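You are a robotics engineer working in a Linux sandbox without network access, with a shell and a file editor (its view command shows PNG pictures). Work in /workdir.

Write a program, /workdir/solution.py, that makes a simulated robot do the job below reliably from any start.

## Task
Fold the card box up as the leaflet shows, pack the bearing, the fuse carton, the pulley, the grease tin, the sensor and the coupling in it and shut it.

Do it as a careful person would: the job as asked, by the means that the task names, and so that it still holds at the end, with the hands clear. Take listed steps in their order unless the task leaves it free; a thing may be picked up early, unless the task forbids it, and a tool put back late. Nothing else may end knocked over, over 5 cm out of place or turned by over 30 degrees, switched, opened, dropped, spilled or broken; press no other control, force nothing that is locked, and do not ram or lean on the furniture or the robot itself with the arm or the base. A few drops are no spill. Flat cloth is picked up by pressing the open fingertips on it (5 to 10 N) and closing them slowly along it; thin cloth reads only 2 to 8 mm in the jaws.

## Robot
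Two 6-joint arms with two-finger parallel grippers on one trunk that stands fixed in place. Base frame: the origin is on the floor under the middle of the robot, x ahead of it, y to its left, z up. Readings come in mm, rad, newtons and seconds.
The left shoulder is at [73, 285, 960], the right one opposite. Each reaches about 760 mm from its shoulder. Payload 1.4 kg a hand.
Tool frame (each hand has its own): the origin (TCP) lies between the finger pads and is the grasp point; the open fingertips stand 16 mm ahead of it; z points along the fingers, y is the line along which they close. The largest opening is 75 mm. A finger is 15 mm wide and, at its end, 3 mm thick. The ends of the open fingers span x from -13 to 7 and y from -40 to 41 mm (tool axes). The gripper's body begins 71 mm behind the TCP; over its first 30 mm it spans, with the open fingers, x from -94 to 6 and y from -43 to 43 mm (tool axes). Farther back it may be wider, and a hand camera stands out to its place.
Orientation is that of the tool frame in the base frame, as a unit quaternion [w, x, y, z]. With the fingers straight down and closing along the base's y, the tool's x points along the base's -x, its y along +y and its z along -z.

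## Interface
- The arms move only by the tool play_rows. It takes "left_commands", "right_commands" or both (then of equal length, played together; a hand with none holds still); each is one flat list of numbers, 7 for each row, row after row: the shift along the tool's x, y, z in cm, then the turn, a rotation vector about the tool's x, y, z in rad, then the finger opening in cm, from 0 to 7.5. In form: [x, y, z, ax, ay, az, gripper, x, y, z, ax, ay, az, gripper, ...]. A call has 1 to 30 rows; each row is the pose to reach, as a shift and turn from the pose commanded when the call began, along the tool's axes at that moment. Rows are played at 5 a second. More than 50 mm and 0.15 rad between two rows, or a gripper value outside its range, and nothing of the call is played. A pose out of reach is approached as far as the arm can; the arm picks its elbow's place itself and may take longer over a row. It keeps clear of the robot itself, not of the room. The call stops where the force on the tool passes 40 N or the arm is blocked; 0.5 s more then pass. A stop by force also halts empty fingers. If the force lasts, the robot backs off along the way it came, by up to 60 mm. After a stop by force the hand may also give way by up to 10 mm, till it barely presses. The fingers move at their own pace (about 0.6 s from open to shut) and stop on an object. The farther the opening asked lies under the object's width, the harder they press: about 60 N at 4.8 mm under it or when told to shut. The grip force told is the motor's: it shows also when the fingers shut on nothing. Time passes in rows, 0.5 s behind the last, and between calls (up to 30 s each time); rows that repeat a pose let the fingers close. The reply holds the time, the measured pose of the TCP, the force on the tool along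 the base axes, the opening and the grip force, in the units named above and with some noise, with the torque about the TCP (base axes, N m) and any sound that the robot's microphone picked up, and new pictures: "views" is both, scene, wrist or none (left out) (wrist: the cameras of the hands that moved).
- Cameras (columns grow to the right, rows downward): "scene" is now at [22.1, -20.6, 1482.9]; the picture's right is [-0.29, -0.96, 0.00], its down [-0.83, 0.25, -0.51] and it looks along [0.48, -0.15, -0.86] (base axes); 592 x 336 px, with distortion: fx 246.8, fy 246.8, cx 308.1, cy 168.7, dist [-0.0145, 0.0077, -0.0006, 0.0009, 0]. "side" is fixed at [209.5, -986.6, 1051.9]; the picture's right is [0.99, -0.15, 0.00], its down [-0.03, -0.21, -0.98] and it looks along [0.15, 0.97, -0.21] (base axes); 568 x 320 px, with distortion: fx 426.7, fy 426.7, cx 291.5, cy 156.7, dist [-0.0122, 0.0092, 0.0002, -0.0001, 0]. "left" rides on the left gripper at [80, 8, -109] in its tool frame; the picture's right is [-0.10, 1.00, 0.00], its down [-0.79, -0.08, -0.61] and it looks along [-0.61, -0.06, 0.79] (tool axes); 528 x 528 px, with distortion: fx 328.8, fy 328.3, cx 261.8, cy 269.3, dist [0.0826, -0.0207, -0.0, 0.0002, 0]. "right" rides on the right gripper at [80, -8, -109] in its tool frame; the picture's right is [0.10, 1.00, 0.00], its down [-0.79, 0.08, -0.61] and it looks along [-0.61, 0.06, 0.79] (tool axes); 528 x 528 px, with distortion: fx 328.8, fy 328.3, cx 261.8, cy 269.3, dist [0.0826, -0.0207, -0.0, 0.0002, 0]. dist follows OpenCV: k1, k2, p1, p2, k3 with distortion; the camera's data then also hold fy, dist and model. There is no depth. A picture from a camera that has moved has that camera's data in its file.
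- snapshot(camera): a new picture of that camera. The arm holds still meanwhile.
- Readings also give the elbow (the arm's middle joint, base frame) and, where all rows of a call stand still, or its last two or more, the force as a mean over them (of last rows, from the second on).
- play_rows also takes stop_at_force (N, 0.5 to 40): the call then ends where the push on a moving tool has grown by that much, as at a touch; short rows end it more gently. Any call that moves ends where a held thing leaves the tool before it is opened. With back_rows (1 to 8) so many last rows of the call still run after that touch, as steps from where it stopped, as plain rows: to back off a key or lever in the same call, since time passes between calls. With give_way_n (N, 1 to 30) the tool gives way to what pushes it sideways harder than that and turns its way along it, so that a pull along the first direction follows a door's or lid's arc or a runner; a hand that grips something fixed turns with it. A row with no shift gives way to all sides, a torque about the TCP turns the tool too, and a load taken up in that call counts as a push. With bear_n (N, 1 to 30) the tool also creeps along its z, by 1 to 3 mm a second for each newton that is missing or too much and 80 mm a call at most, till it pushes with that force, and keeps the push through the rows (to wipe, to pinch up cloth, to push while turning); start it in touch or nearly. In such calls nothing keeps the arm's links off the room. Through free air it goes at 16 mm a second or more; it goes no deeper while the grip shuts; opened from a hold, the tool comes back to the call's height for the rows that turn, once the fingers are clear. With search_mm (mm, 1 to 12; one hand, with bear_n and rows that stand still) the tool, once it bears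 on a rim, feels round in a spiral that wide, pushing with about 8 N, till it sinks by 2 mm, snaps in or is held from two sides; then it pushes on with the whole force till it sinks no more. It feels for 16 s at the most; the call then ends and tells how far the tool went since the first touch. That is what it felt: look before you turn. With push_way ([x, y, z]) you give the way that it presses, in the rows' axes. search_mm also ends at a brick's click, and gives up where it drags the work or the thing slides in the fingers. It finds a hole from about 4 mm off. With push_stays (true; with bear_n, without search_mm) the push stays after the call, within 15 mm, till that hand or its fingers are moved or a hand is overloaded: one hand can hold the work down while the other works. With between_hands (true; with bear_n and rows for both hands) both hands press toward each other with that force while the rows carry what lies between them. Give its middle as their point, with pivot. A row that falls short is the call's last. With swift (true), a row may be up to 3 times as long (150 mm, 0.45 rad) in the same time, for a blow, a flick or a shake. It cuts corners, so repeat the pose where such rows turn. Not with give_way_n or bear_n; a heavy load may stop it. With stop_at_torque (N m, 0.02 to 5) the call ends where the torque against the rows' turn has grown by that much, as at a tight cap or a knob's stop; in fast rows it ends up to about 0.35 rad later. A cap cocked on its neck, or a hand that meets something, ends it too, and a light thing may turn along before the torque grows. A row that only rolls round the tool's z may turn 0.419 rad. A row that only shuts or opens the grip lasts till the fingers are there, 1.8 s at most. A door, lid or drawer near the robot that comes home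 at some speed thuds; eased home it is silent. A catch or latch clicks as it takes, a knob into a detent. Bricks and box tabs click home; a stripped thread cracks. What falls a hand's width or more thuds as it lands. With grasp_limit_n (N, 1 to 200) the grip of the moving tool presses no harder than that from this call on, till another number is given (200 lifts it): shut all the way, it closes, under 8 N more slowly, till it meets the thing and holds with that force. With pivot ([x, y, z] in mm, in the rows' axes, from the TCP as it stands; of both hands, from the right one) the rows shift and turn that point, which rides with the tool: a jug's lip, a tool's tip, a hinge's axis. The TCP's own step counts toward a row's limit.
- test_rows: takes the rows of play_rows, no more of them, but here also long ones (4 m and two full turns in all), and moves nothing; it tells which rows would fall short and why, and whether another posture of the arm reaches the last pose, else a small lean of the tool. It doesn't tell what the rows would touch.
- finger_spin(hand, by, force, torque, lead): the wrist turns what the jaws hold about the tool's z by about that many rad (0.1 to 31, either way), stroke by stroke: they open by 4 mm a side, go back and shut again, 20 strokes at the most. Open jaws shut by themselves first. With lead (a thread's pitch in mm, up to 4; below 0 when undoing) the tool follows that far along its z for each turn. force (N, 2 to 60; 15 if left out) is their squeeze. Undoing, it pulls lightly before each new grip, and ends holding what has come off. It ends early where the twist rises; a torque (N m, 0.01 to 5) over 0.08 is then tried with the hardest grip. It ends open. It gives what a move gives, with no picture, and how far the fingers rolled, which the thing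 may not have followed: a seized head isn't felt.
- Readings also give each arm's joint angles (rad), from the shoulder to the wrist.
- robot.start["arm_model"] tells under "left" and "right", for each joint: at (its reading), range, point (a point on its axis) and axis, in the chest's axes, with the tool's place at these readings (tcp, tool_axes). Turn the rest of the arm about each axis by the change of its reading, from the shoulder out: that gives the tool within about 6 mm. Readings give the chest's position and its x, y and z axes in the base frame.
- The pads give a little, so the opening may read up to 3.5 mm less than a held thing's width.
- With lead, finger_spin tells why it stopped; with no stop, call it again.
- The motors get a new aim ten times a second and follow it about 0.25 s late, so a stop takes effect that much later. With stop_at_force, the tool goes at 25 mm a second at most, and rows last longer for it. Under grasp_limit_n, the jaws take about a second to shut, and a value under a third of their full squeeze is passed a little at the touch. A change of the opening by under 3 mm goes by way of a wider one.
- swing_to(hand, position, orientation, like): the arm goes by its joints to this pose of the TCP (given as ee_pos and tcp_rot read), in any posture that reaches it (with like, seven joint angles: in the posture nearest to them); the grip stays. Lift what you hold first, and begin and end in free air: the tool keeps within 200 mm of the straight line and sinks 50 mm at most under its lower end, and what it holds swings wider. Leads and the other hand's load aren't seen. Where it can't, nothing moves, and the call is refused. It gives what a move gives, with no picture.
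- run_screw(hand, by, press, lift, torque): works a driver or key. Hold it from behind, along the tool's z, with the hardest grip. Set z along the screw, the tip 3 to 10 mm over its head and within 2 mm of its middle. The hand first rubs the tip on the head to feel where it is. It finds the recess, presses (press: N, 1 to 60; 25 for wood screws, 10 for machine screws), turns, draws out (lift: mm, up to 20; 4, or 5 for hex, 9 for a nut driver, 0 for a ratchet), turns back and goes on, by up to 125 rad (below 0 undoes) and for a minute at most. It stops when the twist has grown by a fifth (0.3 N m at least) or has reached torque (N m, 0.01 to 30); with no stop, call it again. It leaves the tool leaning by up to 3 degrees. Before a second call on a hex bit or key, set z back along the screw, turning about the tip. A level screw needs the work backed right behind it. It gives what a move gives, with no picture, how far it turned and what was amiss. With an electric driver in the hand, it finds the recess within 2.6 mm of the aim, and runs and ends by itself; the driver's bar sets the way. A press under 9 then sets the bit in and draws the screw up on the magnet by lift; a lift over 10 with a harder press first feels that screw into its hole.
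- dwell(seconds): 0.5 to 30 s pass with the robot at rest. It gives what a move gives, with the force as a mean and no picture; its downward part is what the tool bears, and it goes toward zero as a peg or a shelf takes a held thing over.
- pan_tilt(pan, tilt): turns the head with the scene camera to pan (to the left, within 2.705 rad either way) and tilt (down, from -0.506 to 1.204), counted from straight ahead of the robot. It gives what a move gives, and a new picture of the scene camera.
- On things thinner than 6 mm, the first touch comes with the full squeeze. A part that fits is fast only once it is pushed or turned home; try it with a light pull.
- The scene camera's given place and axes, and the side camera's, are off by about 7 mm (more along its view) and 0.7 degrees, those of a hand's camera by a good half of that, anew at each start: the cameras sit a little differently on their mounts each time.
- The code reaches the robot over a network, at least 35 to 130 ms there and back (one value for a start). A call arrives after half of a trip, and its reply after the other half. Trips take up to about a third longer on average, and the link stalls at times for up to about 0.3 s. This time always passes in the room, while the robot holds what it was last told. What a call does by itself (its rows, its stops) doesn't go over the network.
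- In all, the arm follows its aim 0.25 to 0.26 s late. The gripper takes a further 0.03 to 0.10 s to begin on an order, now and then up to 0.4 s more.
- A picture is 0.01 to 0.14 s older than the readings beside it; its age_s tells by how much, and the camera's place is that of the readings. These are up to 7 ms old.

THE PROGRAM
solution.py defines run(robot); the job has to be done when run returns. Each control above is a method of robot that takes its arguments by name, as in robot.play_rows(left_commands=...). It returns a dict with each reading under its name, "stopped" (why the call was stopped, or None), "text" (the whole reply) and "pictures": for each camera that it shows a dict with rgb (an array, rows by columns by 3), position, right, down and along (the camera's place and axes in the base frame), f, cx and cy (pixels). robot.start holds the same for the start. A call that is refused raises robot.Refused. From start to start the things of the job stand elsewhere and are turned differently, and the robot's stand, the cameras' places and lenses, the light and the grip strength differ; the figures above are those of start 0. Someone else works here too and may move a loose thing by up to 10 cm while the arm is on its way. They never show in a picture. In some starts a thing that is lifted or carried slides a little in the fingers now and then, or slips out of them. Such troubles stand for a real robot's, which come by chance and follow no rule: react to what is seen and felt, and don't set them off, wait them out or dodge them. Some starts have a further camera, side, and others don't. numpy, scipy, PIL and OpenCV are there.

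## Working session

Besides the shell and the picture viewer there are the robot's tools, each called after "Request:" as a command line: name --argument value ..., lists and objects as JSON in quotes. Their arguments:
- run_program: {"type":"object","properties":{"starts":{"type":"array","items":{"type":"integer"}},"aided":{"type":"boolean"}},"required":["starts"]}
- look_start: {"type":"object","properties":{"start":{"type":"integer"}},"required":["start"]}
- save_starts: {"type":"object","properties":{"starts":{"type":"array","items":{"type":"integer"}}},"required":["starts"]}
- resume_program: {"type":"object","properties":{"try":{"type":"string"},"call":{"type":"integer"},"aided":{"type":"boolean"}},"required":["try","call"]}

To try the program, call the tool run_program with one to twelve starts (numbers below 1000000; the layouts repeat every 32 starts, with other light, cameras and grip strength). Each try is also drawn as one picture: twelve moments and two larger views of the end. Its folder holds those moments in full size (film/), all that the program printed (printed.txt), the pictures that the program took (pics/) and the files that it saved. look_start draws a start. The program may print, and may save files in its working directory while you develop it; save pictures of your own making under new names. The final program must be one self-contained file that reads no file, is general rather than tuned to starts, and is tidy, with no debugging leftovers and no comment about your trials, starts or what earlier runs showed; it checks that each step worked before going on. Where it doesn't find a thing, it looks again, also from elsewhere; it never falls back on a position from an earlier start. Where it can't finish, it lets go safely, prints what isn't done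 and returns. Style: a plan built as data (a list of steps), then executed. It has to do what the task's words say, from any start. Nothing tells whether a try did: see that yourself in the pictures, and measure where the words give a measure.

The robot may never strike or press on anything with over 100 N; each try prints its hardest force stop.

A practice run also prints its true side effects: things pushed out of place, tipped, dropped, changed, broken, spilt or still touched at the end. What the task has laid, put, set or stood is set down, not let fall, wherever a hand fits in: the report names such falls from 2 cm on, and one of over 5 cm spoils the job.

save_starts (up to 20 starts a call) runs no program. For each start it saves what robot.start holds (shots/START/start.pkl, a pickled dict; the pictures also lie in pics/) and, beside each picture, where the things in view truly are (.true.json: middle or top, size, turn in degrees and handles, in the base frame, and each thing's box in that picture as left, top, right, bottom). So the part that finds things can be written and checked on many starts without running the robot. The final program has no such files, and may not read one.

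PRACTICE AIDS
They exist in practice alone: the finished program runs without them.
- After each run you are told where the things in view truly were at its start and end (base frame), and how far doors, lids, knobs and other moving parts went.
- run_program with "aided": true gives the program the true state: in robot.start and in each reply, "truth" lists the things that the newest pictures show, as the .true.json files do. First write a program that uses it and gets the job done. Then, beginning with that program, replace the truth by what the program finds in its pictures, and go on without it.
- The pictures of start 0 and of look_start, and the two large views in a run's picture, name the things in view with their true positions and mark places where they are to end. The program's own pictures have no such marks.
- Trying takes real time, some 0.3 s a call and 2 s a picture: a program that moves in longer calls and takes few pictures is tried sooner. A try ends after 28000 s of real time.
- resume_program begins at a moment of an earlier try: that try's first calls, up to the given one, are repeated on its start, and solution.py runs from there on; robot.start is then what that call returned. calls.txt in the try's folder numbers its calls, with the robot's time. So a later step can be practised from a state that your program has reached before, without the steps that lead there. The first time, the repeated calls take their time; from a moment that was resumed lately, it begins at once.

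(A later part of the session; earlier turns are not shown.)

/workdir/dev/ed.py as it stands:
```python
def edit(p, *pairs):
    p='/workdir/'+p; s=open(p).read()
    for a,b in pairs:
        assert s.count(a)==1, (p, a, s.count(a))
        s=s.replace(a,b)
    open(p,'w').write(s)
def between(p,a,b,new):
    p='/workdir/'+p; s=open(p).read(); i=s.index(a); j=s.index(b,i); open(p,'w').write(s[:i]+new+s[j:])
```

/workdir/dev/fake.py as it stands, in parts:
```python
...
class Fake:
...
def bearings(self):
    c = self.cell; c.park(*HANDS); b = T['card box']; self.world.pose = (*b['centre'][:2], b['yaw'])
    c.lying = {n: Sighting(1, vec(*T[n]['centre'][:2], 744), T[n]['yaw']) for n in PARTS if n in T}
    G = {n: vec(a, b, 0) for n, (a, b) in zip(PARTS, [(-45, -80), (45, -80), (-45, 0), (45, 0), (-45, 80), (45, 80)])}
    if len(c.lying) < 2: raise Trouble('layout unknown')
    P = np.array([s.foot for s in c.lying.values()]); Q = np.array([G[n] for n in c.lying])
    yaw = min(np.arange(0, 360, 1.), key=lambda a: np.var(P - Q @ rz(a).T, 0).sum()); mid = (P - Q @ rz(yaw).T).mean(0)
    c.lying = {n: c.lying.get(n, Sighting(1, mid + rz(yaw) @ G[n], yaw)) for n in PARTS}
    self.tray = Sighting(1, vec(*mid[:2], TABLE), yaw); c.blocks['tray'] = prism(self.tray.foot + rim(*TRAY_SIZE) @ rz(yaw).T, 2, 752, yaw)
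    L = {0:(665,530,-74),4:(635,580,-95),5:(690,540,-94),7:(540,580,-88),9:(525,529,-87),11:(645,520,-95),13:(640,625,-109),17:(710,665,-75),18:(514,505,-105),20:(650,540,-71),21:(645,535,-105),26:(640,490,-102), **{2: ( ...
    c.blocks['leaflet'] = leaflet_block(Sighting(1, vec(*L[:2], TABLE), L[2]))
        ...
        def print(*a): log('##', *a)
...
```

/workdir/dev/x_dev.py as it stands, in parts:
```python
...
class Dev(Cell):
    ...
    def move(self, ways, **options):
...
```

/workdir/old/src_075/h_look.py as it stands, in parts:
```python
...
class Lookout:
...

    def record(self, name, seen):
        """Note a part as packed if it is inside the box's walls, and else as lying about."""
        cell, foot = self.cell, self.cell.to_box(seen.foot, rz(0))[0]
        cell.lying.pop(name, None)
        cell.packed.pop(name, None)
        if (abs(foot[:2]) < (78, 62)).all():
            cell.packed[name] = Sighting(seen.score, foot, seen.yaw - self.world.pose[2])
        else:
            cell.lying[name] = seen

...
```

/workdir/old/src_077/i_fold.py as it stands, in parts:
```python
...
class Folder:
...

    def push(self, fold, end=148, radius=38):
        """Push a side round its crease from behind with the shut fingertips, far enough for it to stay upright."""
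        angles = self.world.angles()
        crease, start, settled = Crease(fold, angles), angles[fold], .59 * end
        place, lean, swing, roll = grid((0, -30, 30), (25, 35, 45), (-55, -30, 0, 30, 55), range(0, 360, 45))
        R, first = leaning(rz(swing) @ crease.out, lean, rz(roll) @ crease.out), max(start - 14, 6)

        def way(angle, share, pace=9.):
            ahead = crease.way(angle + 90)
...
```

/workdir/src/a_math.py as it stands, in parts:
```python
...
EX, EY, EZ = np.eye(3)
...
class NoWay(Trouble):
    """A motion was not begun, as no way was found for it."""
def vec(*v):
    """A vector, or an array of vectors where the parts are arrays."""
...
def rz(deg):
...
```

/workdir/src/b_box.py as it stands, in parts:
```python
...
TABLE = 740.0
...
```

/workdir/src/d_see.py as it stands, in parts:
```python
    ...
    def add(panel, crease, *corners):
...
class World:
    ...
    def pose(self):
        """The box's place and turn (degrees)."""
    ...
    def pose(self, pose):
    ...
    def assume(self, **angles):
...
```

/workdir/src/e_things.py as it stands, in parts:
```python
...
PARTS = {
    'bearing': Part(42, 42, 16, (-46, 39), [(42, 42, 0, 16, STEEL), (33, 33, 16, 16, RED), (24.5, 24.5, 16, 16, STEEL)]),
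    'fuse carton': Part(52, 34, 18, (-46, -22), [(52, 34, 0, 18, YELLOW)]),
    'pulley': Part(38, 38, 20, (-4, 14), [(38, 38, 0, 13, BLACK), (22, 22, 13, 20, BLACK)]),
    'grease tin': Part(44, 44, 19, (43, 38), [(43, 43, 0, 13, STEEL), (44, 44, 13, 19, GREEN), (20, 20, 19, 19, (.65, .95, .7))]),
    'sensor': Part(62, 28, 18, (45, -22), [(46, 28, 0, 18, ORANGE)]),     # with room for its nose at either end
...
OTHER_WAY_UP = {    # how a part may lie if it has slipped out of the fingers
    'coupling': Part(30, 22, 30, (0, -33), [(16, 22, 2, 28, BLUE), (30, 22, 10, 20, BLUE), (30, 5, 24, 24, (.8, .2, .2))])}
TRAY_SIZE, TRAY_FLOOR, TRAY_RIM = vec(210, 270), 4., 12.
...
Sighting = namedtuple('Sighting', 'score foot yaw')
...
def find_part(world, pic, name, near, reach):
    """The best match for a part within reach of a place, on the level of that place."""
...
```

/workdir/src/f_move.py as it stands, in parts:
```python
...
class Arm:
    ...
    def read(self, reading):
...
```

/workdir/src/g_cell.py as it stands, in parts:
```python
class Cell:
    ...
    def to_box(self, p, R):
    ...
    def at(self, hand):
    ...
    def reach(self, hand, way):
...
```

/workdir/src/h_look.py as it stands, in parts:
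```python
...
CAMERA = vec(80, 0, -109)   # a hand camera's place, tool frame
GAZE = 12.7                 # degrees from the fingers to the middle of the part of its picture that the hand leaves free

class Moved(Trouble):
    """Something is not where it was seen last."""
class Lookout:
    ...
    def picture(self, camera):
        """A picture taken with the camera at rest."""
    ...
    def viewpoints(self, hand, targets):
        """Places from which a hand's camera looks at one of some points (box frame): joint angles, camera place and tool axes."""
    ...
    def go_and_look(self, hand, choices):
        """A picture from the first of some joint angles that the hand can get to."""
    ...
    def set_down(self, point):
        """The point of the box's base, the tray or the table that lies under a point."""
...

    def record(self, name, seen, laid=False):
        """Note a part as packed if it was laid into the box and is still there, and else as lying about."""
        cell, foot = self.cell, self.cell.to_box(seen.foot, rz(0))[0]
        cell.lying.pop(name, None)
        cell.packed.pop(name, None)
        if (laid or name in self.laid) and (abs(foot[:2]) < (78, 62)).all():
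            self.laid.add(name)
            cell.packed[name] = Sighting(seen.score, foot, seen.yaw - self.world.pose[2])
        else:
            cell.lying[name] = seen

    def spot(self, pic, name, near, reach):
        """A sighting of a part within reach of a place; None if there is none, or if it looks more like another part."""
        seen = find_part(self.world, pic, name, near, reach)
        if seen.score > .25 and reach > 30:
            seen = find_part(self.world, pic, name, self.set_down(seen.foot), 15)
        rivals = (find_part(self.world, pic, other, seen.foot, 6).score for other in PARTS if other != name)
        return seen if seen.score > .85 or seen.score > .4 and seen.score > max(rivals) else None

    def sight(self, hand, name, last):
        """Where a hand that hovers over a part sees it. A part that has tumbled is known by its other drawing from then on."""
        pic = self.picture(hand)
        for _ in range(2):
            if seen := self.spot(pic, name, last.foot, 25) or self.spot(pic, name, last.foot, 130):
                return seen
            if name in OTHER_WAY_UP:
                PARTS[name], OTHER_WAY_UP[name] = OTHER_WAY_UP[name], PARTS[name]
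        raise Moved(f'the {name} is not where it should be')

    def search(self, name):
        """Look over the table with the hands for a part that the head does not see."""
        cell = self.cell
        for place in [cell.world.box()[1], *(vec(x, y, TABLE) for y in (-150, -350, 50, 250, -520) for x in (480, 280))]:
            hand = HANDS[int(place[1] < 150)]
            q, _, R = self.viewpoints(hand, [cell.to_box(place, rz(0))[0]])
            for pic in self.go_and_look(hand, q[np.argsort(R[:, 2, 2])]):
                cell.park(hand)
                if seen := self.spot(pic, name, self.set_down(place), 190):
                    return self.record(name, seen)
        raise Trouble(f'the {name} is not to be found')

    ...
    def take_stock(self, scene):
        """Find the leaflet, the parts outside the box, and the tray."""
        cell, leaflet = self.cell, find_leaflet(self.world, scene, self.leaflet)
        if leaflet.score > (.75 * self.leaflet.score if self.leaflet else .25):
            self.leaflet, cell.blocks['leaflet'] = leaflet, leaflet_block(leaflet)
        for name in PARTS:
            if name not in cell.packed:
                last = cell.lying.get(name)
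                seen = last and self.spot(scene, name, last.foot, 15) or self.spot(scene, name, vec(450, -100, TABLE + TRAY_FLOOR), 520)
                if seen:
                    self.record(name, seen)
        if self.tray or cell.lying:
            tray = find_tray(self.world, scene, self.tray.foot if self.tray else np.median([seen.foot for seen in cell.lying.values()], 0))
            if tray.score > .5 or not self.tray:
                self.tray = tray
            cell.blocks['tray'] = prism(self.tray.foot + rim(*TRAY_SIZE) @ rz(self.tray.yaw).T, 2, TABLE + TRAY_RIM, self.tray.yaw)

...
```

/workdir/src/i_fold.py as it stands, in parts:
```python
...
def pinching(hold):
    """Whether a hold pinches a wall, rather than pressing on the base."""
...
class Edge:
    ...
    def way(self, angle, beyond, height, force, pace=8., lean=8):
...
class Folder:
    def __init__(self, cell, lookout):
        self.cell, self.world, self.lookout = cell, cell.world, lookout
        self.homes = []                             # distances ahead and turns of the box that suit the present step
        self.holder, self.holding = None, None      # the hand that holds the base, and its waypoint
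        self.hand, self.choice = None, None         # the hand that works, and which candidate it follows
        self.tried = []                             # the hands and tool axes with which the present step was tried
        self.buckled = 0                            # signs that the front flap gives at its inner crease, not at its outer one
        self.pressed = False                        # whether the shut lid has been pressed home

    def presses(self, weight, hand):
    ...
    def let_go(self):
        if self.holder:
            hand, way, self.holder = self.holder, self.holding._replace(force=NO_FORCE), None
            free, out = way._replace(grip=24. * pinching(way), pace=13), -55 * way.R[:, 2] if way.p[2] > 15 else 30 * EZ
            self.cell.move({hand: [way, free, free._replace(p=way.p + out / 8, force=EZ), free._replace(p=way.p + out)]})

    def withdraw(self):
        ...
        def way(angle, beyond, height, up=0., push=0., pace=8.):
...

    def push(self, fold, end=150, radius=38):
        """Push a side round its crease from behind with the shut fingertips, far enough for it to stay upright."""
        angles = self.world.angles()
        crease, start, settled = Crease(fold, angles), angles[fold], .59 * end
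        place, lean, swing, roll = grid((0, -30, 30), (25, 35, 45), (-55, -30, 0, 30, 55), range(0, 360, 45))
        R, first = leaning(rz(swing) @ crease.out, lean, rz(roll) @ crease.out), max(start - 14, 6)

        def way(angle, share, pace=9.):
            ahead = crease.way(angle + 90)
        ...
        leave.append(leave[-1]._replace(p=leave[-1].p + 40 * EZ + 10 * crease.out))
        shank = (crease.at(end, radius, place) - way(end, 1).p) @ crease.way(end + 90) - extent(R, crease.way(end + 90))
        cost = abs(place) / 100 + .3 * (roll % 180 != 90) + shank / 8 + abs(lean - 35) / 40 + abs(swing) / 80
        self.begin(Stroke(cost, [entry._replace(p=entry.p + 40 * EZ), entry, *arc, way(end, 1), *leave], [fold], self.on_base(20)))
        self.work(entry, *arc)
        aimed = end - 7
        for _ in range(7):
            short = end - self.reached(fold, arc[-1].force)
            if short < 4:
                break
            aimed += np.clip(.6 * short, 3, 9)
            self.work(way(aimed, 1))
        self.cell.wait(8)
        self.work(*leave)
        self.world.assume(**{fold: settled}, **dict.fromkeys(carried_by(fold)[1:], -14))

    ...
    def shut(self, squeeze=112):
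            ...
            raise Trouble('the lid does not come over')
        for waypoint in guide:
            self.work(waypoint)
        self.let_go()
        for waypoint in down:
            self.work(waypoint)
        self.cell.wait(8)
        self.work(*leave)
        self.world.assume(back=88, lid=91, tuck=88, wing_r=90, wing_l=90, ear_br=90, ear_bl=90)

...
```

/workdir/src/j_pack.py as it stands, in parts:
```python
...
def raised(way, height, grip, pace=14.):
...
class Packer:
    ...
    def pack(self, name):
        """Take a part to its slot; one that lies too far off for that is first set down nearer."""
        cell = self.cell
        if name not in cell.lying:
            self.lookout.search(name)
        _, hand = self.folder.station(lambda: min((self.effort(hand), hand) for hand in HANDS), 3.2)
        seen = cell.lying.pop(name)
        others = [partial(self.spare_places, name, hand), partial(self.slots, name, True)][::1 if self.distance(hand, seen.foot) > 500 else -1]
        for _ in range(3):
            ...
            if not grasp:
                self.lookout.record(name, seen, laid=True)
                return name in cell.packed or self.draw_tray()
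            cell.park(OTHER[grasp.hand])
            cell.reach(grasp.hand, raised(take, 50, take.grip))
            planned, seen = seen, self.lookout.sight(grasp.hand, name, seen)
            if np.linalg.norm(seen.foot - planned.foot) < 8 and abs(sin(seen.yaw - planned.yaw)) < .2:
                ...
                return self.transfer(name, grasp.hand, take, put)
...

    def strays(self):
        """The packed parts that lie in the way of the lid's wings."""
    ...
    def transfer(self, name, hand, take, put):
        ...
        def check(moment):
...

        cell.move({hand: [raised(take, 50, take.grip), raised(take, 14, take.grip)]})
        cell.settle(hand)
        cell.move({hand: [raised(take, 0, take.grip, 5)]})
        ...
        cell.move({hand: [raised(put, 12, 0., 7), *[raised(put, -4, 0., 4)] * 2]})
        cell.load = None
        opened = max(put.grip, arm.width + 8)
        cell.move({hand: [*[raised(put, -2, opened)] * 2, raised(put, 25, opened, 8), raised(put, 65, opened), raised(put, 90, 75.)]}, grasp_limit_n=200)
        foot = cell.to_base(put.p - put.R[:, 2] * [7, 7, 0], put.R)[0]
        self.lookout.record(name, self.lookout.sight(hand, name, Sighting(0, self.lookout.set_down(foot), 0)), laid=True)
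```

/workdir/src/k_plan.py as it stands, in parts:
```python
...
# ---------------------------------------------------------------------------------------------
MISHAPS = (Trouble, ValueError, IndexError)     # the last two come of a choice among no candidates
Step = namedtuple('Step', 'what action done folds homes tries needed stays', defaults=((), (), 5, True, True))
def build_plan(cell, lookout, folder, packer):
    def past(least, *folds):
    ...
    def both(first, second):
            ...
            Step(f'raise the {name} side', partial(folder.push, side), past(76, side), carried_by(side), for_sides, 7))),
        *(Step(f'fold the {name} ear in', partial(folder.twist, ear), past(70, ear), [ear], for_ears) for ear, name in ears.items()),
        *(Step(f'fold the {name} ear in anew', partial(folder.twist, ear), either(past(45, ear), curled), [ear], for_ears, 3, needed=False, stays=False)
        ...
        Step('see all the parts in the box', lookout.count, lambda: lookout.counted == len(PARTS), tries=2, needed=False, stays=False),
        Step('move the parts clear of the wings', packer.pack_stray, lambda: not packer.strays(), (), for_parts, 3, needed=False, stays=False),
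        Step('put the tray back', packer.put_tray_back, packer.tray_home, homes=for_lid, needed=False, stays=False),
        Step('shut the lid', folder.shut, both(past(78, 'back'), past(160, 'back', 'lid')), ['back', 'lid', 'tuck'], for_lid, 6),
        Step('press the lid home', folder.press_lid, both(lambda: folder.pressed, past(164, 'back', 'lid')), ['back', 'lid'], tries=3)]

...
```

View /tmp/a.png

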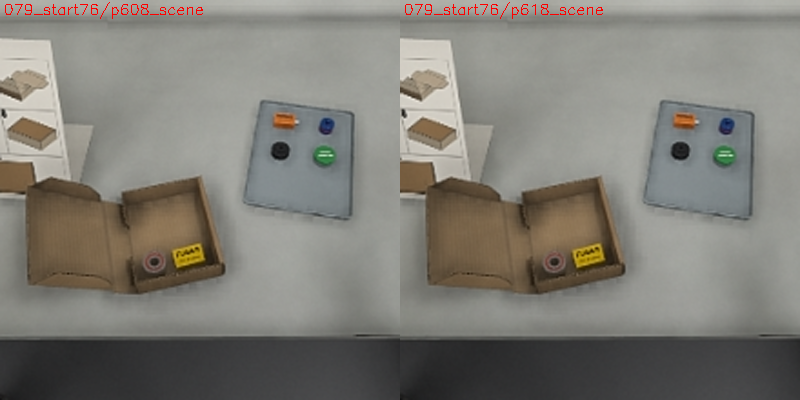

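```bash
cd /workdir; cp -r src old/src_079; cat > /tmp/e93.py <<'EOF'
from ed import *
between('src/h_look.py', "    def sight(self, hand, name, last):", "    def search(self, name):", '''    def recognise(self, pic, name, near):
        """A sighting of a part at a place or round it. A part that has tumbled is known by its other drawing from then on."""
        for _ in range(1 + (name in OTHER_WAY_UP)):
            if seen := self.spot(pic, name, near, 25) or self.spot(pic, name, near, 130):
                return seen
            if name in OTHER_WAY_UP:
                PARTS[name], OTHER_WAY_UP[name] = OTHER_WAY_UP[name], PARTS[name]

    def sight(self, hand, name, near):
        """Where a hand that hovers over a part sees it; if it does not, it looks from elsewhere."""
        if seen := self.recognise(self.picture(hand), name, near):
            return seen
        q, eye, _ = self.viewpoints(hand, [self.cell.to_box(near, rz(0))[0]])
        for choices in np.array_split(q[np.argsort(-eye[:, 2])], 3)[:2]:
            for pic in self.go_and_look(hand, choices):
                if seen := self.recognise(pic, name, near):
                    return seen
        raise Moved(f'the {name} is not where it should be')

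''')
edit('src/h_look.py',
 ("""        rivals = (find_part(""", """        if not PARTS_ZONE[0] < seen.foot[0] < PARTS_ZONE[1]:
            return None
        rivals = (find_part("""),
 ("GAZE = 12.7 ", "PARTS_ZONE = 150, 850       # how far ahead a part may lie on the table\nGAZE = 12.7 "),
 ("""                seen = last and self.spot(scene, name, last.foot, 15) or self.spot(scene, name, vec(450, -100, TABLE + TRAY_FLOOR), 520)
                if seen:
                    self.record(name, seen)
""", """                seen = last and self.spot(scene, name, last.foot, 15)
                if not seen or seen.score < .7:
                    elsewhere = self.spot(scene, name, vec(600, -130, TABLE + TRAY_FLOOR), 480)
                    if elsewhere and (not last or elsewhere.score > max(.6, seen.score + .1 if seen else 0)):
                        seen = elsewhere
                if seen:
                    self.record(name, seen)
"""),
 ("""    def record(self, name, seen, laid=False):""", """    def record(self, name, seen):"""),
 ("""        if (laid or name in self.laid) and (abs(foot[:2]) < (78, 62)).all():
            self.laid.add(name)
""", """        if name in self.laid and (abs(foot[:2]) < (78, 62)).all():
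"""),
)
edit('src/j_pack.py',
 ("""            self.lookout.search(name)
""", """            self.lookout.search(name)
        if name in cell.packed:
            return
"""),
 ("""                self.lookout.record(name, seen, laid=True)
""", """                self.lookout.laid.add(name)
                self.lookout.record(name, seen)
"""),
 ("self.lookout.sight(grasp.hand, name, seen)", "self.lookout.sight(grasp.hand, name, seen.foot)"),
 ("""        cell.move({hand: [raised(take, 50, take.grip), raised(take, 14, take.grip)]})
""", """        if np.linalg.norm(cell.at(hand)[0] - take.p) > 80:
            cell.reach(hand, raised(take, 50, take.grip))
        cell.move({hand: [raised(take, 50, take.grip), raised(take, 14, take.grip)]})
"""),
 ("""        cell.load = None
        opened""", """        check('slipped out as it was lowered')
        cell.load = None
        if into_box:
            self.lookout.laid.add(name)
        opened"""),
 ("self.lookout.record(name, self.lookout.sight(hand, name, Sighting(0, self.lookout.set_down(foot), 0)), laid=True)", "self.lookout.record(name, self.lookout.sight(hand, name, self.lookout.set_down(foot)))"),
)
edit('src/i_fold.py',
 ("def push(self, fold, end=150, radius=38)", "def push(self, fold, end=148, radius=38)"),
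 ("if short < 4:", "if short < 4.5:"),
 ("""            free, out = way._replace(grip=24. * pinching(way), pace=13), -55 * way.R[:, 2] if way.p[2] > 15 else 30 * EZ
            self.cell.move({hand: [way, free, free._replace(p=way.p + out / 8, force=EZ), free._replace(p=way.p + out)]})
""", """            free, back = way._replace(grip=24. * pinching(way), pace=13), -way.R[:, 2] if way.p[2] > 15 else .55 * EZ
            for out in (55 * back, 42 * back + 10 * EZ, 30 * back + 15 * EZ, 28 * back, 15 * back + 20 * EZ):
                with suppress(NoWay):
                    return self.cell.move({hand: [way, free, free._replace(p=way.p + out / 8, force=EZ), free._replace(p=way.p + out)]})
            raise NoWay(f'the {hand} hand cannot draw back')
"""),
)
edit('src/k_plan.py',
 ("MISHAPS = (Trouble, ValueError, IndexError)     # the last two come of a choice among no candidates", "MISHAPS = (Trouble, ValueError, LookupError, cv2.error)     # all but the first come of a choice among no candidates"),
 ("past(70, ear), [ear], for_ears)", "past(70, ear), [ear], for_ears, 8)"),
 ("['back', 'lid', 'tuck'], for_lid, 6)", "['back', 'lid', 'tuck'], for_lid, 8)"),
 ("both(lambda: folder.pressed, past(164, 'back', 'lid'))", "lambda: folder.pressed"),
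)
EOF
PYTHONPATH=dev python3 /tmp/e93.py; dev/full.sh; grep -o "Lookout.s.*" dev/fake.py | cut -c1-600; python3 - <<'EOF'
import ast,glob,re,collections
s=''.join(open(f).read() for f in sorted(glob.glob('/workdir/src/*.py'))); t=ast.parse(s)
words=collections.Counter(re.findall(r'\w+',s))
names=set()
for n in ast.walk(t):
    if isinstance(n,(ast.FunctionDef,ast.ClassDef)): names.add(n.name)
    if isinstance(n,ast.Name) and isinstance(n.ctx,ast.Store): names.add(n.id)
    if isinstance(n,ast.alias): names.add(n.asname or n.name)
    if isinstance(n,ast.Attribute) and isinstance(n.ctx,ast.Store): names.add(n.attr)
print('once:',[n for n in names if words[n]<2])
for f in ast.walk(t):
    if isinstance(f,ast.FunctionDef):
        st={n.id for n in ast.walk(f) if isinstance(n,ast.Name) and isinstance(n.ctx,ast.Store)}|{a.arg for a in f.args.args}; ld={n.id for n in ast.walk(f) if isinstance(n,ast.Name) and isinstance(n.ctx,ast.Load)}
        if st-ld-{'_','self'}: print(f.name,st-ld-{'_','self'})
print([l for l in s.split('\n') if re.search(r'print\(|open\(|truth|pickle|debug',l)])
EOF
```

```text
Lookout.sight = lambda self, hand, name, last: last
once: ['run']
__init__ {'outline'}
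pinches {'hand'}
["            print(f'looking: {trouble}')", "            print(f'{step.what}: {trouble}')", "        print(f'Stopped: {trouble}.')", "    print('Not done: ' + ', '.join(undone) if undone else 'The box is folded, packed and shut.')"]
```

```bash
cd /workdir; cat > /tmp/e94.py <<'EOF'
from ed import *
edit('src/k_plan.py',
 ("both(past(78, 'back'), past(160, 'back', 'lid')), ['back', 'lid', 'tuck'], for_lid, 8)", "both(past(70, 'back'), past(160, 'back', 'lid')), ['back', 'lid', 'tuck'], for_lid, 8, stays=False)"),
 ("lambda: not packer.strays(), (), for_parts", "lambda: folder.pressed or not packer.strays(), (), for_parts"))
edit('src/i_fold.py', ("        self.world.assume(back=88, lid=91,", "        self.pressed = False\n        self.world.assume(back=88, lid=91,"))
edit('dev/fake.py', ("lambda self, hand, name, last: last", "lambda self, hand, name, near: self.cell.__dict__.get('was', {}).get(name) if name in self.cell.__dict__.get('was', {}) and np.allclose(self.cell.was[name].foot, near) else Sighting(1, near, self.world.pose[2] + 90)"),
 ("    P = np.array([s.foot", "    P = np.array([s.foot"), ("    self.tray = Sighting(1, vec(*mid", "    c.was = dict(c.lying); self.tray = Sighting(1, vec(*mid"))
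EOF
PYTHONPATH=dev python3 /tmp/e94.py; dev/full.sh; (dev/dry.sh 16 > /tmp/d16.txt 2>&1 &); cat src/b_box.py src/c_shape.py; sed -n 1,135p src/d_see.py
```

```text
# ---------------------------------------------------------------------------------------------
# The card box. Box frame: origin on the table under the middle of the base, x to the box's
# right, y toward its lid, z up. Outlines are those of the flat blank (mm, anticlockwise).
# ---------------------------------------------------------------------------------------------
CARD = 3.0
TABLE = 740.0


def mirrored(outline):
    return [(-x, y) for x, y in outline[::-1]]


def symmetric(half):
    return half + mirrored(half)


SIDE = [(91.5, -73), (140.7, -73), (140.7, 73), (91.5, 73)]
FRONT_EAR = [(95, -73), (95, -133), (129, -133), (138.5, -112), (138.5, -73)]
BACK_EAR = [(95.5, 73), (138.5, 73), (138.5, 112), (130, 131), (95.5, 131)]
WING = [(88, 132), (95, 133.5), (105, 139), (118, 158), (128, 178), (128, 247), (88, 264.4)]
# name: (parent, point on the crease, axis that the fold turns about, outline)
PANELS = {
    'base': (None, None, None, symmetric([(91.5, -76.5), (91.5, 76.5)])),
    'side_r': ('base', (91.5, 0), -EY, SIDE),
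    'side_l': ('base', (-91.5, 0), EY, mirrored(SIDE)),
    'ear_fr': ('side_r', (0, -73), -EX, FRONT_EAR),
    'ear_fl': ('side_l', (0, -73), -EX, mirrored(FRONT_EAR)),
    'ear_br': ('side_r', (0, 73), EX, BACK_EAR),
    'ear_bl': ('side_l', (0, 73), EX, mirrored(BACK_EAR)),
    'front': ('base', (0, -76.5), -EX, symmetric([(93, -125.7), (93, -76.5)])),
    'top': ('front', (0, -125.7), -EX, symmetric([(89.5, -132.5), (89.5, -125.7)])),
    'inner': ('top', (0, -132.5), -EX, symmetric([(86.5, -177.7), (89.3, -132.5)])),
    'back': ('base', (0, 76.5), EX, symmetric([(92, 76.5), (92, 125.7)])),
    'lid': ('back', (0, 125.7), EX, symmetric([(88, 125.7), (88, 270)])),
    'wing_r': ('lid', (88, 0), -EY, WING),
    'wing_l': ('lid', (-88, 0), EY, mirrored(WING)),
    'tuck': ('lid', (0, 270), EX, symmetric([(82.5, 270), (71, 312)])),
}
NAMES = list(PANELS)
FOLDS = NAMES[1:]
TABS = [(35, -181), (65, -181)]
ROLLED = dict(side_r=90, side_l=90, ear_fr=90, ear_fl=90, front=90, top=84, inner=96)    # the folds that the tabs lock


def panel_poses(angles):
    """(R, t) of every panel in the box frame, for fold angles in degrees (0 where not given)."""
    poses = {'base': (np.eye(3), np.zeros(3))}
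    for name in FOLDS:
        parent, point, axis, _ = PANELS[name]
        R, t = poses[parent]
        Q, c = turn(axis * np.radians(angles.get(name, 0.0))), vec(*point, CARD / 2)
        poses[name] = (R @ Q, t + R @ (c - Q @ c))
    return poses


def on_panel(name, angles, x, y, z=CARD / 2):
    """Where the point (x, y, z) of the flat blank lies once it is folded."""
    R, t = panel_poses(angles)[name]
    return R @ vec(x, y, z) + t


def carried_by(fold):
    """The panels that move when this crease is folded."""
    names = [fold]
    for name in FOLDS:
        if PANELS[name][0] in names:
            names.append(name)
    return names


BOUNDS = np.array([[[*np.min(o, 0), 0], [*np.max(o, 0), CARD]] for *_, o in PANELS.values()])


def block_gaps(centres, low, high):
    """Distance of points from a block; below 0 inside it."""
    d = np.maximum(low - centres, centres - high)
    return np.sqrt(np.square(np.maximum(d, 0)).sum(-1)) + np.minimum(d.max(-1), 0)


def card_gap(balls, angles, touching=(), fingers=0):
    """Least distance of spheres (box frame) from the card; the first few may touch the panels named."""
    least = np.full(balls.shape[:-2], np.inf)
    for bounds, (name, (R, t)) in zip(BOUNDS, panel_poses(angles).items()):
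        part = balls[..., fingers if name in touching else 0:, :]
        least = np.minimum(least, (block_gaps((part[..., :3] - t) @ R, *bounds) - part[..., 3]).min(-1))
    return least


class Crease:
    """One crease in the box frame, as the folds before it have placed it."""

    def __init__(self, fold, angles):
        parent, point, axis, outline = PANELS[fold]
        R, t = panel_poses(angles)[parent]
        self.origin, self.axis, self.up = R @ vec(*point, CARD / 2) + t, R @ axis, R[:, 2]
        self.out = np.cross(self.up, self.axis)
        self.along = R @ np.abs(axis)

    def way(self, angle):
        """The direction in which the panel stands from its crease at that angle."""
        return self.out * col(cos(angle)) + self.up * col(sin(angle))

    def at(self, angle, radius, place):
        return self.origin + col(radius) * self.way(angle) + col(place) * self.along

    def angle(self, p):
        return np.degrees(np.arctan2((p - self.origin) @ self.up, (p - self.origin) @ self.out))


# ---------------------------------------------------------------------------------------------
# The robot's shape, as spheres (x, y, z, radius)
# ---------------------------------------------------------------------------------------------
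def _finger():
    """One finger, a flat fin; y counts outward from its pad."""
    balls = []
    for height, reach, thick in ((1.5, 3, 3), (7, 10, 4), (14, 17, 5), (22, 26, 6.5), (31, 36, 8.5),
                                 (42, 48, 12), (54, 70, 16), (67, 86, 22)):
        for x in np.linspace(6.5 - thick / 2, -reach, 2 + int(reach / max(thick, 9))):
            balls.append((x, thick / 2, TIP[2] - height, thick / 2))
    return np.array(balls)


FINGER = _finger()
PALM = np.array([(x, y, -81, 15) for x in (-82, -57, -32, -7) for y in (-31, -10, 10, 31)]
                + [(-44, 0, z, 31) for z in (-100, -125, -150, -175)] + [(-84, 0, -95, 18)]
                + [(x, 0, -109, 9) for x in (0, 20, 40, 60)] + [(84, 0, -113, 22)], float)
PLATE = (vec(-100, -460, 810), vec(172, 460, 895))   # the slab that the arms stand on
NOTHING = vec(0, 0, -1e4, 1)


def placed(balls, p, R):
    """Spheres moved by one pose, or by each of many."""
    centres = balls[..., :3] @ inv(R) + p[..., None, :]
    return np.concatenate([centres, np.broadcast_to(balls[..., 3:], (*centres.shape[:-1], 1))], -1)


def fingers(width):
    finger = FINGER + [0, width / 2, 0, 0]
    return np.vstack([finger, finger * [1, -1, 1, 1]])


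def body(kin, q, width):
    """Spheres of a whole arm: the fingers first, then the rest of the hand, the wrist and the links."""
    p, R, points, axes = kin.chain(q)
    _, shoulder, elbow, knuckle, wrist, _ = np.moveaxis(points, -2, 0)
    out = kin.side * axes[..., 4, :]
    arm = [(wrist, 38), (wrist + 42 * out, 37), (wrist + 78 * out, 37), (knuckle, 46), (elbow, 62)]
    arm += [(knuckle + (elbow - knuckle) * t, 44) for t in (.15, .3, .45, .6, .8)]
    arm += [(elbow + (shoulder - elbow) * t, 46) for t in (.25, .5, .75, 1)]
    arm = np.stack([vec(*np.moveaxis(centre, -1, 0), radius) for centre, radius in arm], -2)
    return np.concatenate([placed(np.vstack([fingers(width), PALM]), p, R), arm], -2)


def thinned(balls):
    """One flat list of spheres, without those that nearly repeat another."""
    balls = balls.reshape(-1, 4)
    cells = np.round(balls / vec(*[np.maximum(balls[:, 3] / 3, 6)] * 3, 3))
    return balls[np.unique(cells, axis=0, return_index=True)[1]]


def gap(balls, others):
    """Least distance of a set of spheres, or of each of many sets, from a list of others."""
    flat = balls.reshape(-1, 4)
    return ((cdist(flat[:, :3], others[:, :3]) - others[:, 3]).min(1) - flat[:, 3]).reshape(balls.shape[:-1]).min(-1)


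def plate_gap(arm):
    """Least distance of an arm's spheres from the slab; its upper arm stands on it."""
    return (block_gaps(arm[..., :-4, :3], *PLATE) - arm[..., :-4, 3]).min(-1)


# ---------------------------------------------------------------------------------------------
# Seeing. One state holds what is known of the arms' true geometry, of the cameras' mounts, and of
# the box's place and folds. It is fitted to the card's edges in each picture.
# ---------------------------------------------------------------------------------------------
OFFSET = {'left': slice(0, 6), 'right': slice(17, 23)}      # of the joints' readings
STAND = {'left': slice(6, 11), 'right': slice(23, 28)}      # shift and tilt of an arm's foot
MOUNT = {'left': slice(11, 17), 'right': slice(28, 34), 'scene': slice(34, 40)}
RIG, PLACE, ANGLE, SHAKE = slice(0, 40), slice(40, 43), slice(43, 57), slice(57, 63)
ARM_MEAN = [-.004, .009, .003, .044, -.007, 0, 8, 3, -3.5, -.003, -.023] + [0] * 6
ARM_SPREAD = [.012, .012, .012, .045, .025, .07, 10, 7, 4, .008, .008] + [5] * 3 + [.007] * 3
PLAY = vec(.0035, .001, .0005, .001, .0015, .001)   # backlash of each joint (rad)
SAG = vec(0, 1.7e-5, 0, 8.6e-5, 12e-5, 0)           # unread bending for each mm of lever of the hand's weight (rad)
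HAND_MASS = vec(-15, 0, -110)
FINGER_CORNERS = np.array([[6.5, -39.3, 16.0], [6.5, 39.3, 16.0]])     # of the open hand, as its camera sees them


def _edge_points():
    """Points along the panels' outlines: panel, whether on a crease, place and direction."""
    rows = []

    def add(panel, crease, *corners):
        for a, b in zip(corners, corners[1:]):
            a, b = vec(*a, CARD / 2), vec(*b, CARD / 2)
            n = max(1, int(np.linalg.norm(b - a) / 6))
            rows.extend((NAMES.index(panel), crease, *(a + (b - a) * (i + .5) / n), *unit(b - a)) for i in range(n))

    for name, (_, _, _, outline) in PANELS.items():
        for a, b in zip(outline, outline[1:] + outline[:1]):
            creases = [fold for fold, (parent, point, axis, _) in PANELS.items() if parent and name in (fold, parent)
                       and all(abs(np.cross(vec(*p, 0) - vec(*point, 0), axis)[2]) < .1 for p in (a, b))]
            if name == 'inner' and not creases and a[1] == b[1]:
                add(name, False, (-30, a[1]), (30, a[1]))
            elif name in creases or not creases:
                add(name, bool(creases), a, b)
    add('inner', False, *TABS)
    add('inner', False, *mirrored(TABS))
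    rows = np.array(rows)
    return rows[:, 0].astype(int), rows[:, 1] > 0, rows[:, 2:5], rows[:, 5:]


def _faces(outline):
    """The planes that bound a panel, as normal and distance; padded to nine."""
    corners = vec(*np.transpose(outline), 0)
    normals = unit(np.cross(np.roll(corners, -1, 0) - corners, EZ))
    return np.vstack([np.c_[normals, dot(normals, corners)], [0, 0, -1, 0], *[[0, 0, 1, CARD]] * (8 - len(outline))])


EDGE_PANEL, EDGE_CREASE, EDGE_POINT, EDGE_ALONG = _edge_points()


def free_edges(angles):
    """Points along the cut edges of the card."""
    R, t = panel_arrays(angles)
    return (apply(R[EDGE_PANEL], EDGE_POINT) + t[EDGE_PANEL])[~EDGE_CREASE]
FACES = np.array([_faces(outline) for *_, outline in PANELS.values()])
MOVED_BY = np.array([[name in carried_by(fold) for fold in FOLDS] for name in NAMES])
PARENTS = [NAMES.index(PANELS[fold][0]) for fold in FOLDS]
HINGE_POINT, HINGE_AXIS = np.array([[(*PANELS[fold][1], CARD / 2), PANELS[fold][2]] for fold in FOLDS]).swapaxes(0, 1)
Edges = namedtuple('Edges', 'panel p along across half on_card')


def panel_arrays(angles):
    return [np.array(part) for part in zip(*panel_poses(angles).values())]


def panel_corners(angles):
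    return [vec(*np.transpose(PANELS[name][3]), CARD / 2) @ R.T + t for name, (R, t) in panel_poses(angles).items()]


def cast(eye, points, R, t):
    """How far from the eye the rays toward some points meet the card (box frame); inf where they miss it."""
    normals = FACES[..., :3] @ inv(R)
    room = FACES[..., 3] + dot(normals, (t - eye)[:, None])
    slope = (unit(points - eye) @ normals.reshape(-1, 3).T).reshape(len(points), *room.shape) + 1e-9
    depth = room / slope
    enter, leave = np.where(slope < 0, depth, 0).max(-1), np.where(slope > 0, depth, np.inf).min(-1)
    return np.where(enter < leave, enter, np.inf).min(-1)


def contours(eye, angles, panels=NAMES):
    """The edges of the card that show from a place (box frame): middle of each, half its width, and what lies behind it."""
    R, t = panel_arrays(angles)
    some = np.isin(EDGE_PANEL, [NAMES.index(name) for name in panels])
    panel, crease = EDGE_PANEL[some], EDGE_CREASE[some]
    p, along, up = apply(R[panel], EDGE_POINT[some]) + t[panel], apply(R[panel], EDGE_ALONG[some]), R[panel, :, 2]
    ray, out, distance = unit(p - eye), np.cross(along, up), np.linalg.norm(p - eye, axis=1)
    across = unit(np.cross(ray, along) + 1e-9)
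    across *= col(np.where(dot(across, out) < 0, -1, 1))
    half = CARD / 2 * np.where(crease, 1, abs(dot(up, across)))
    first, second = (cast(eye, p + across * col(half + beyond), R, t) - distance for beyond in (.4, 3.5))
    flutes = (dot(out, ray) < 0) & ~crease
    shown = (first > -3) & (second > 6) & (abs(dot(ray, along)) < .95)
    return Edges(*(part[shown] for part in (panel, p + across * col(half * ~flutes), along, across, half * flutes, second < np.inf)))


def fold_slopes(edges, gain, angles):
    """How the edges shift in a picture with each fold."""
    R, t = (part[PARENTS] for part in panel_arrays(angles))
    return MOVED_BY[edges.panel] * dot(gain[:, None], np.cross(apply(R, HINGE_AXIS), edges.p[:, None] - apply(R, HINGE_POINT) - t))


class Picture:
    """One picture, with its colours taken relative to the grey table, and with the arms masked."""

    def __init__(self, camera, data, arms):
        self.camera, arm = camera, arms.get(camera)
        self.joints, self.slack = (arm.q.copy(), arm.slack) if arm else (None, None)
        self.R = Rotation.from_matrix(np.array([data['right'], data['down'], data['along']]).T).as_matrix()
        self.t = np.array(data['position'], float)
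        self.K = np.array([[data['f'], 0, data['cx']], [0, data.get('fy', data['f']), data['cy']], [0, 0, 1]])
        self.dist = np.array(data.get('dist', np.zeros(5)), float)
        rgb = cv2.GaussianBlur(data['rgb'].astype(np.float32), (0, 0), .6) + 2
        white = rgb[490:520, 200:330].mean((0, 1)) / .27 if arm else np.median(rgb[::4, ::4], (0, 1))
        self.rgb = rgb / white
        grey, warm = self.rgb.mean(2), self.rgb[..., 0] - self.rgb[..., 2]
        self.card = np.clip((cv2.blur(warm, (2, 2)) / grey - .12) / .16, 0, 1)
        robot, dark = self.covered(arms.values()), np.uint8((grey < .42) & (self.card < .2))
        rim = cv2.morphologyEx(dark, cv2.MORPH_OPEN, np.ones((3, 3))) & cv2.dilate(robot, np.ones((25, 25) if arm else (9, 9)))
        self.hidden = robot | cv2.dilate(rim, np.ones((3, 3)))
        self.layers = np.dstack([grey, 2 * warm, self.card, 1 - self.hidden]).astype(np.float32)

    def covered(self, arms):
        """The pixels that the arms and their slab take up."""
        rows, columns = self.card.shape
        rays = unit(self.rays(np.stack(grid(np.arange(1.5, columns, 4), np.arange(1.5, rows, 4)), 1))) @ self.R.T
        balls = np.vstack([body(arm.kin, arm.q, arm.width) if arm.hand == self.camera else arm.body(arm.q, arm.width) for arm in arms])
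        distance = np.linalg.norm(balls[:, :3] - self.t, axis=1)
        balls, distance = balls[distance > balls[:, 3] + 30], distance[distance > balls[:, 3] + 30]
        hit = (np.float32(rays) @ np.float32(balls[:, :3] - self.t).T > np.sqrt(distance ** 2 - balls[:, 3] ** 2)).any(1)
        depths = np.sort((np.array(PLATE)[:, None] - self.t) / (rays + 1e-9), 0)
        hit |= np.maximum(depths[0].max(1), 0) < depths[1].min(1)
        return cv2.resize(np.uint8(hit.reshape(columns // 4, -1).T), (columns, rows), interpolation=cv2.INTER_NEAREST)
```

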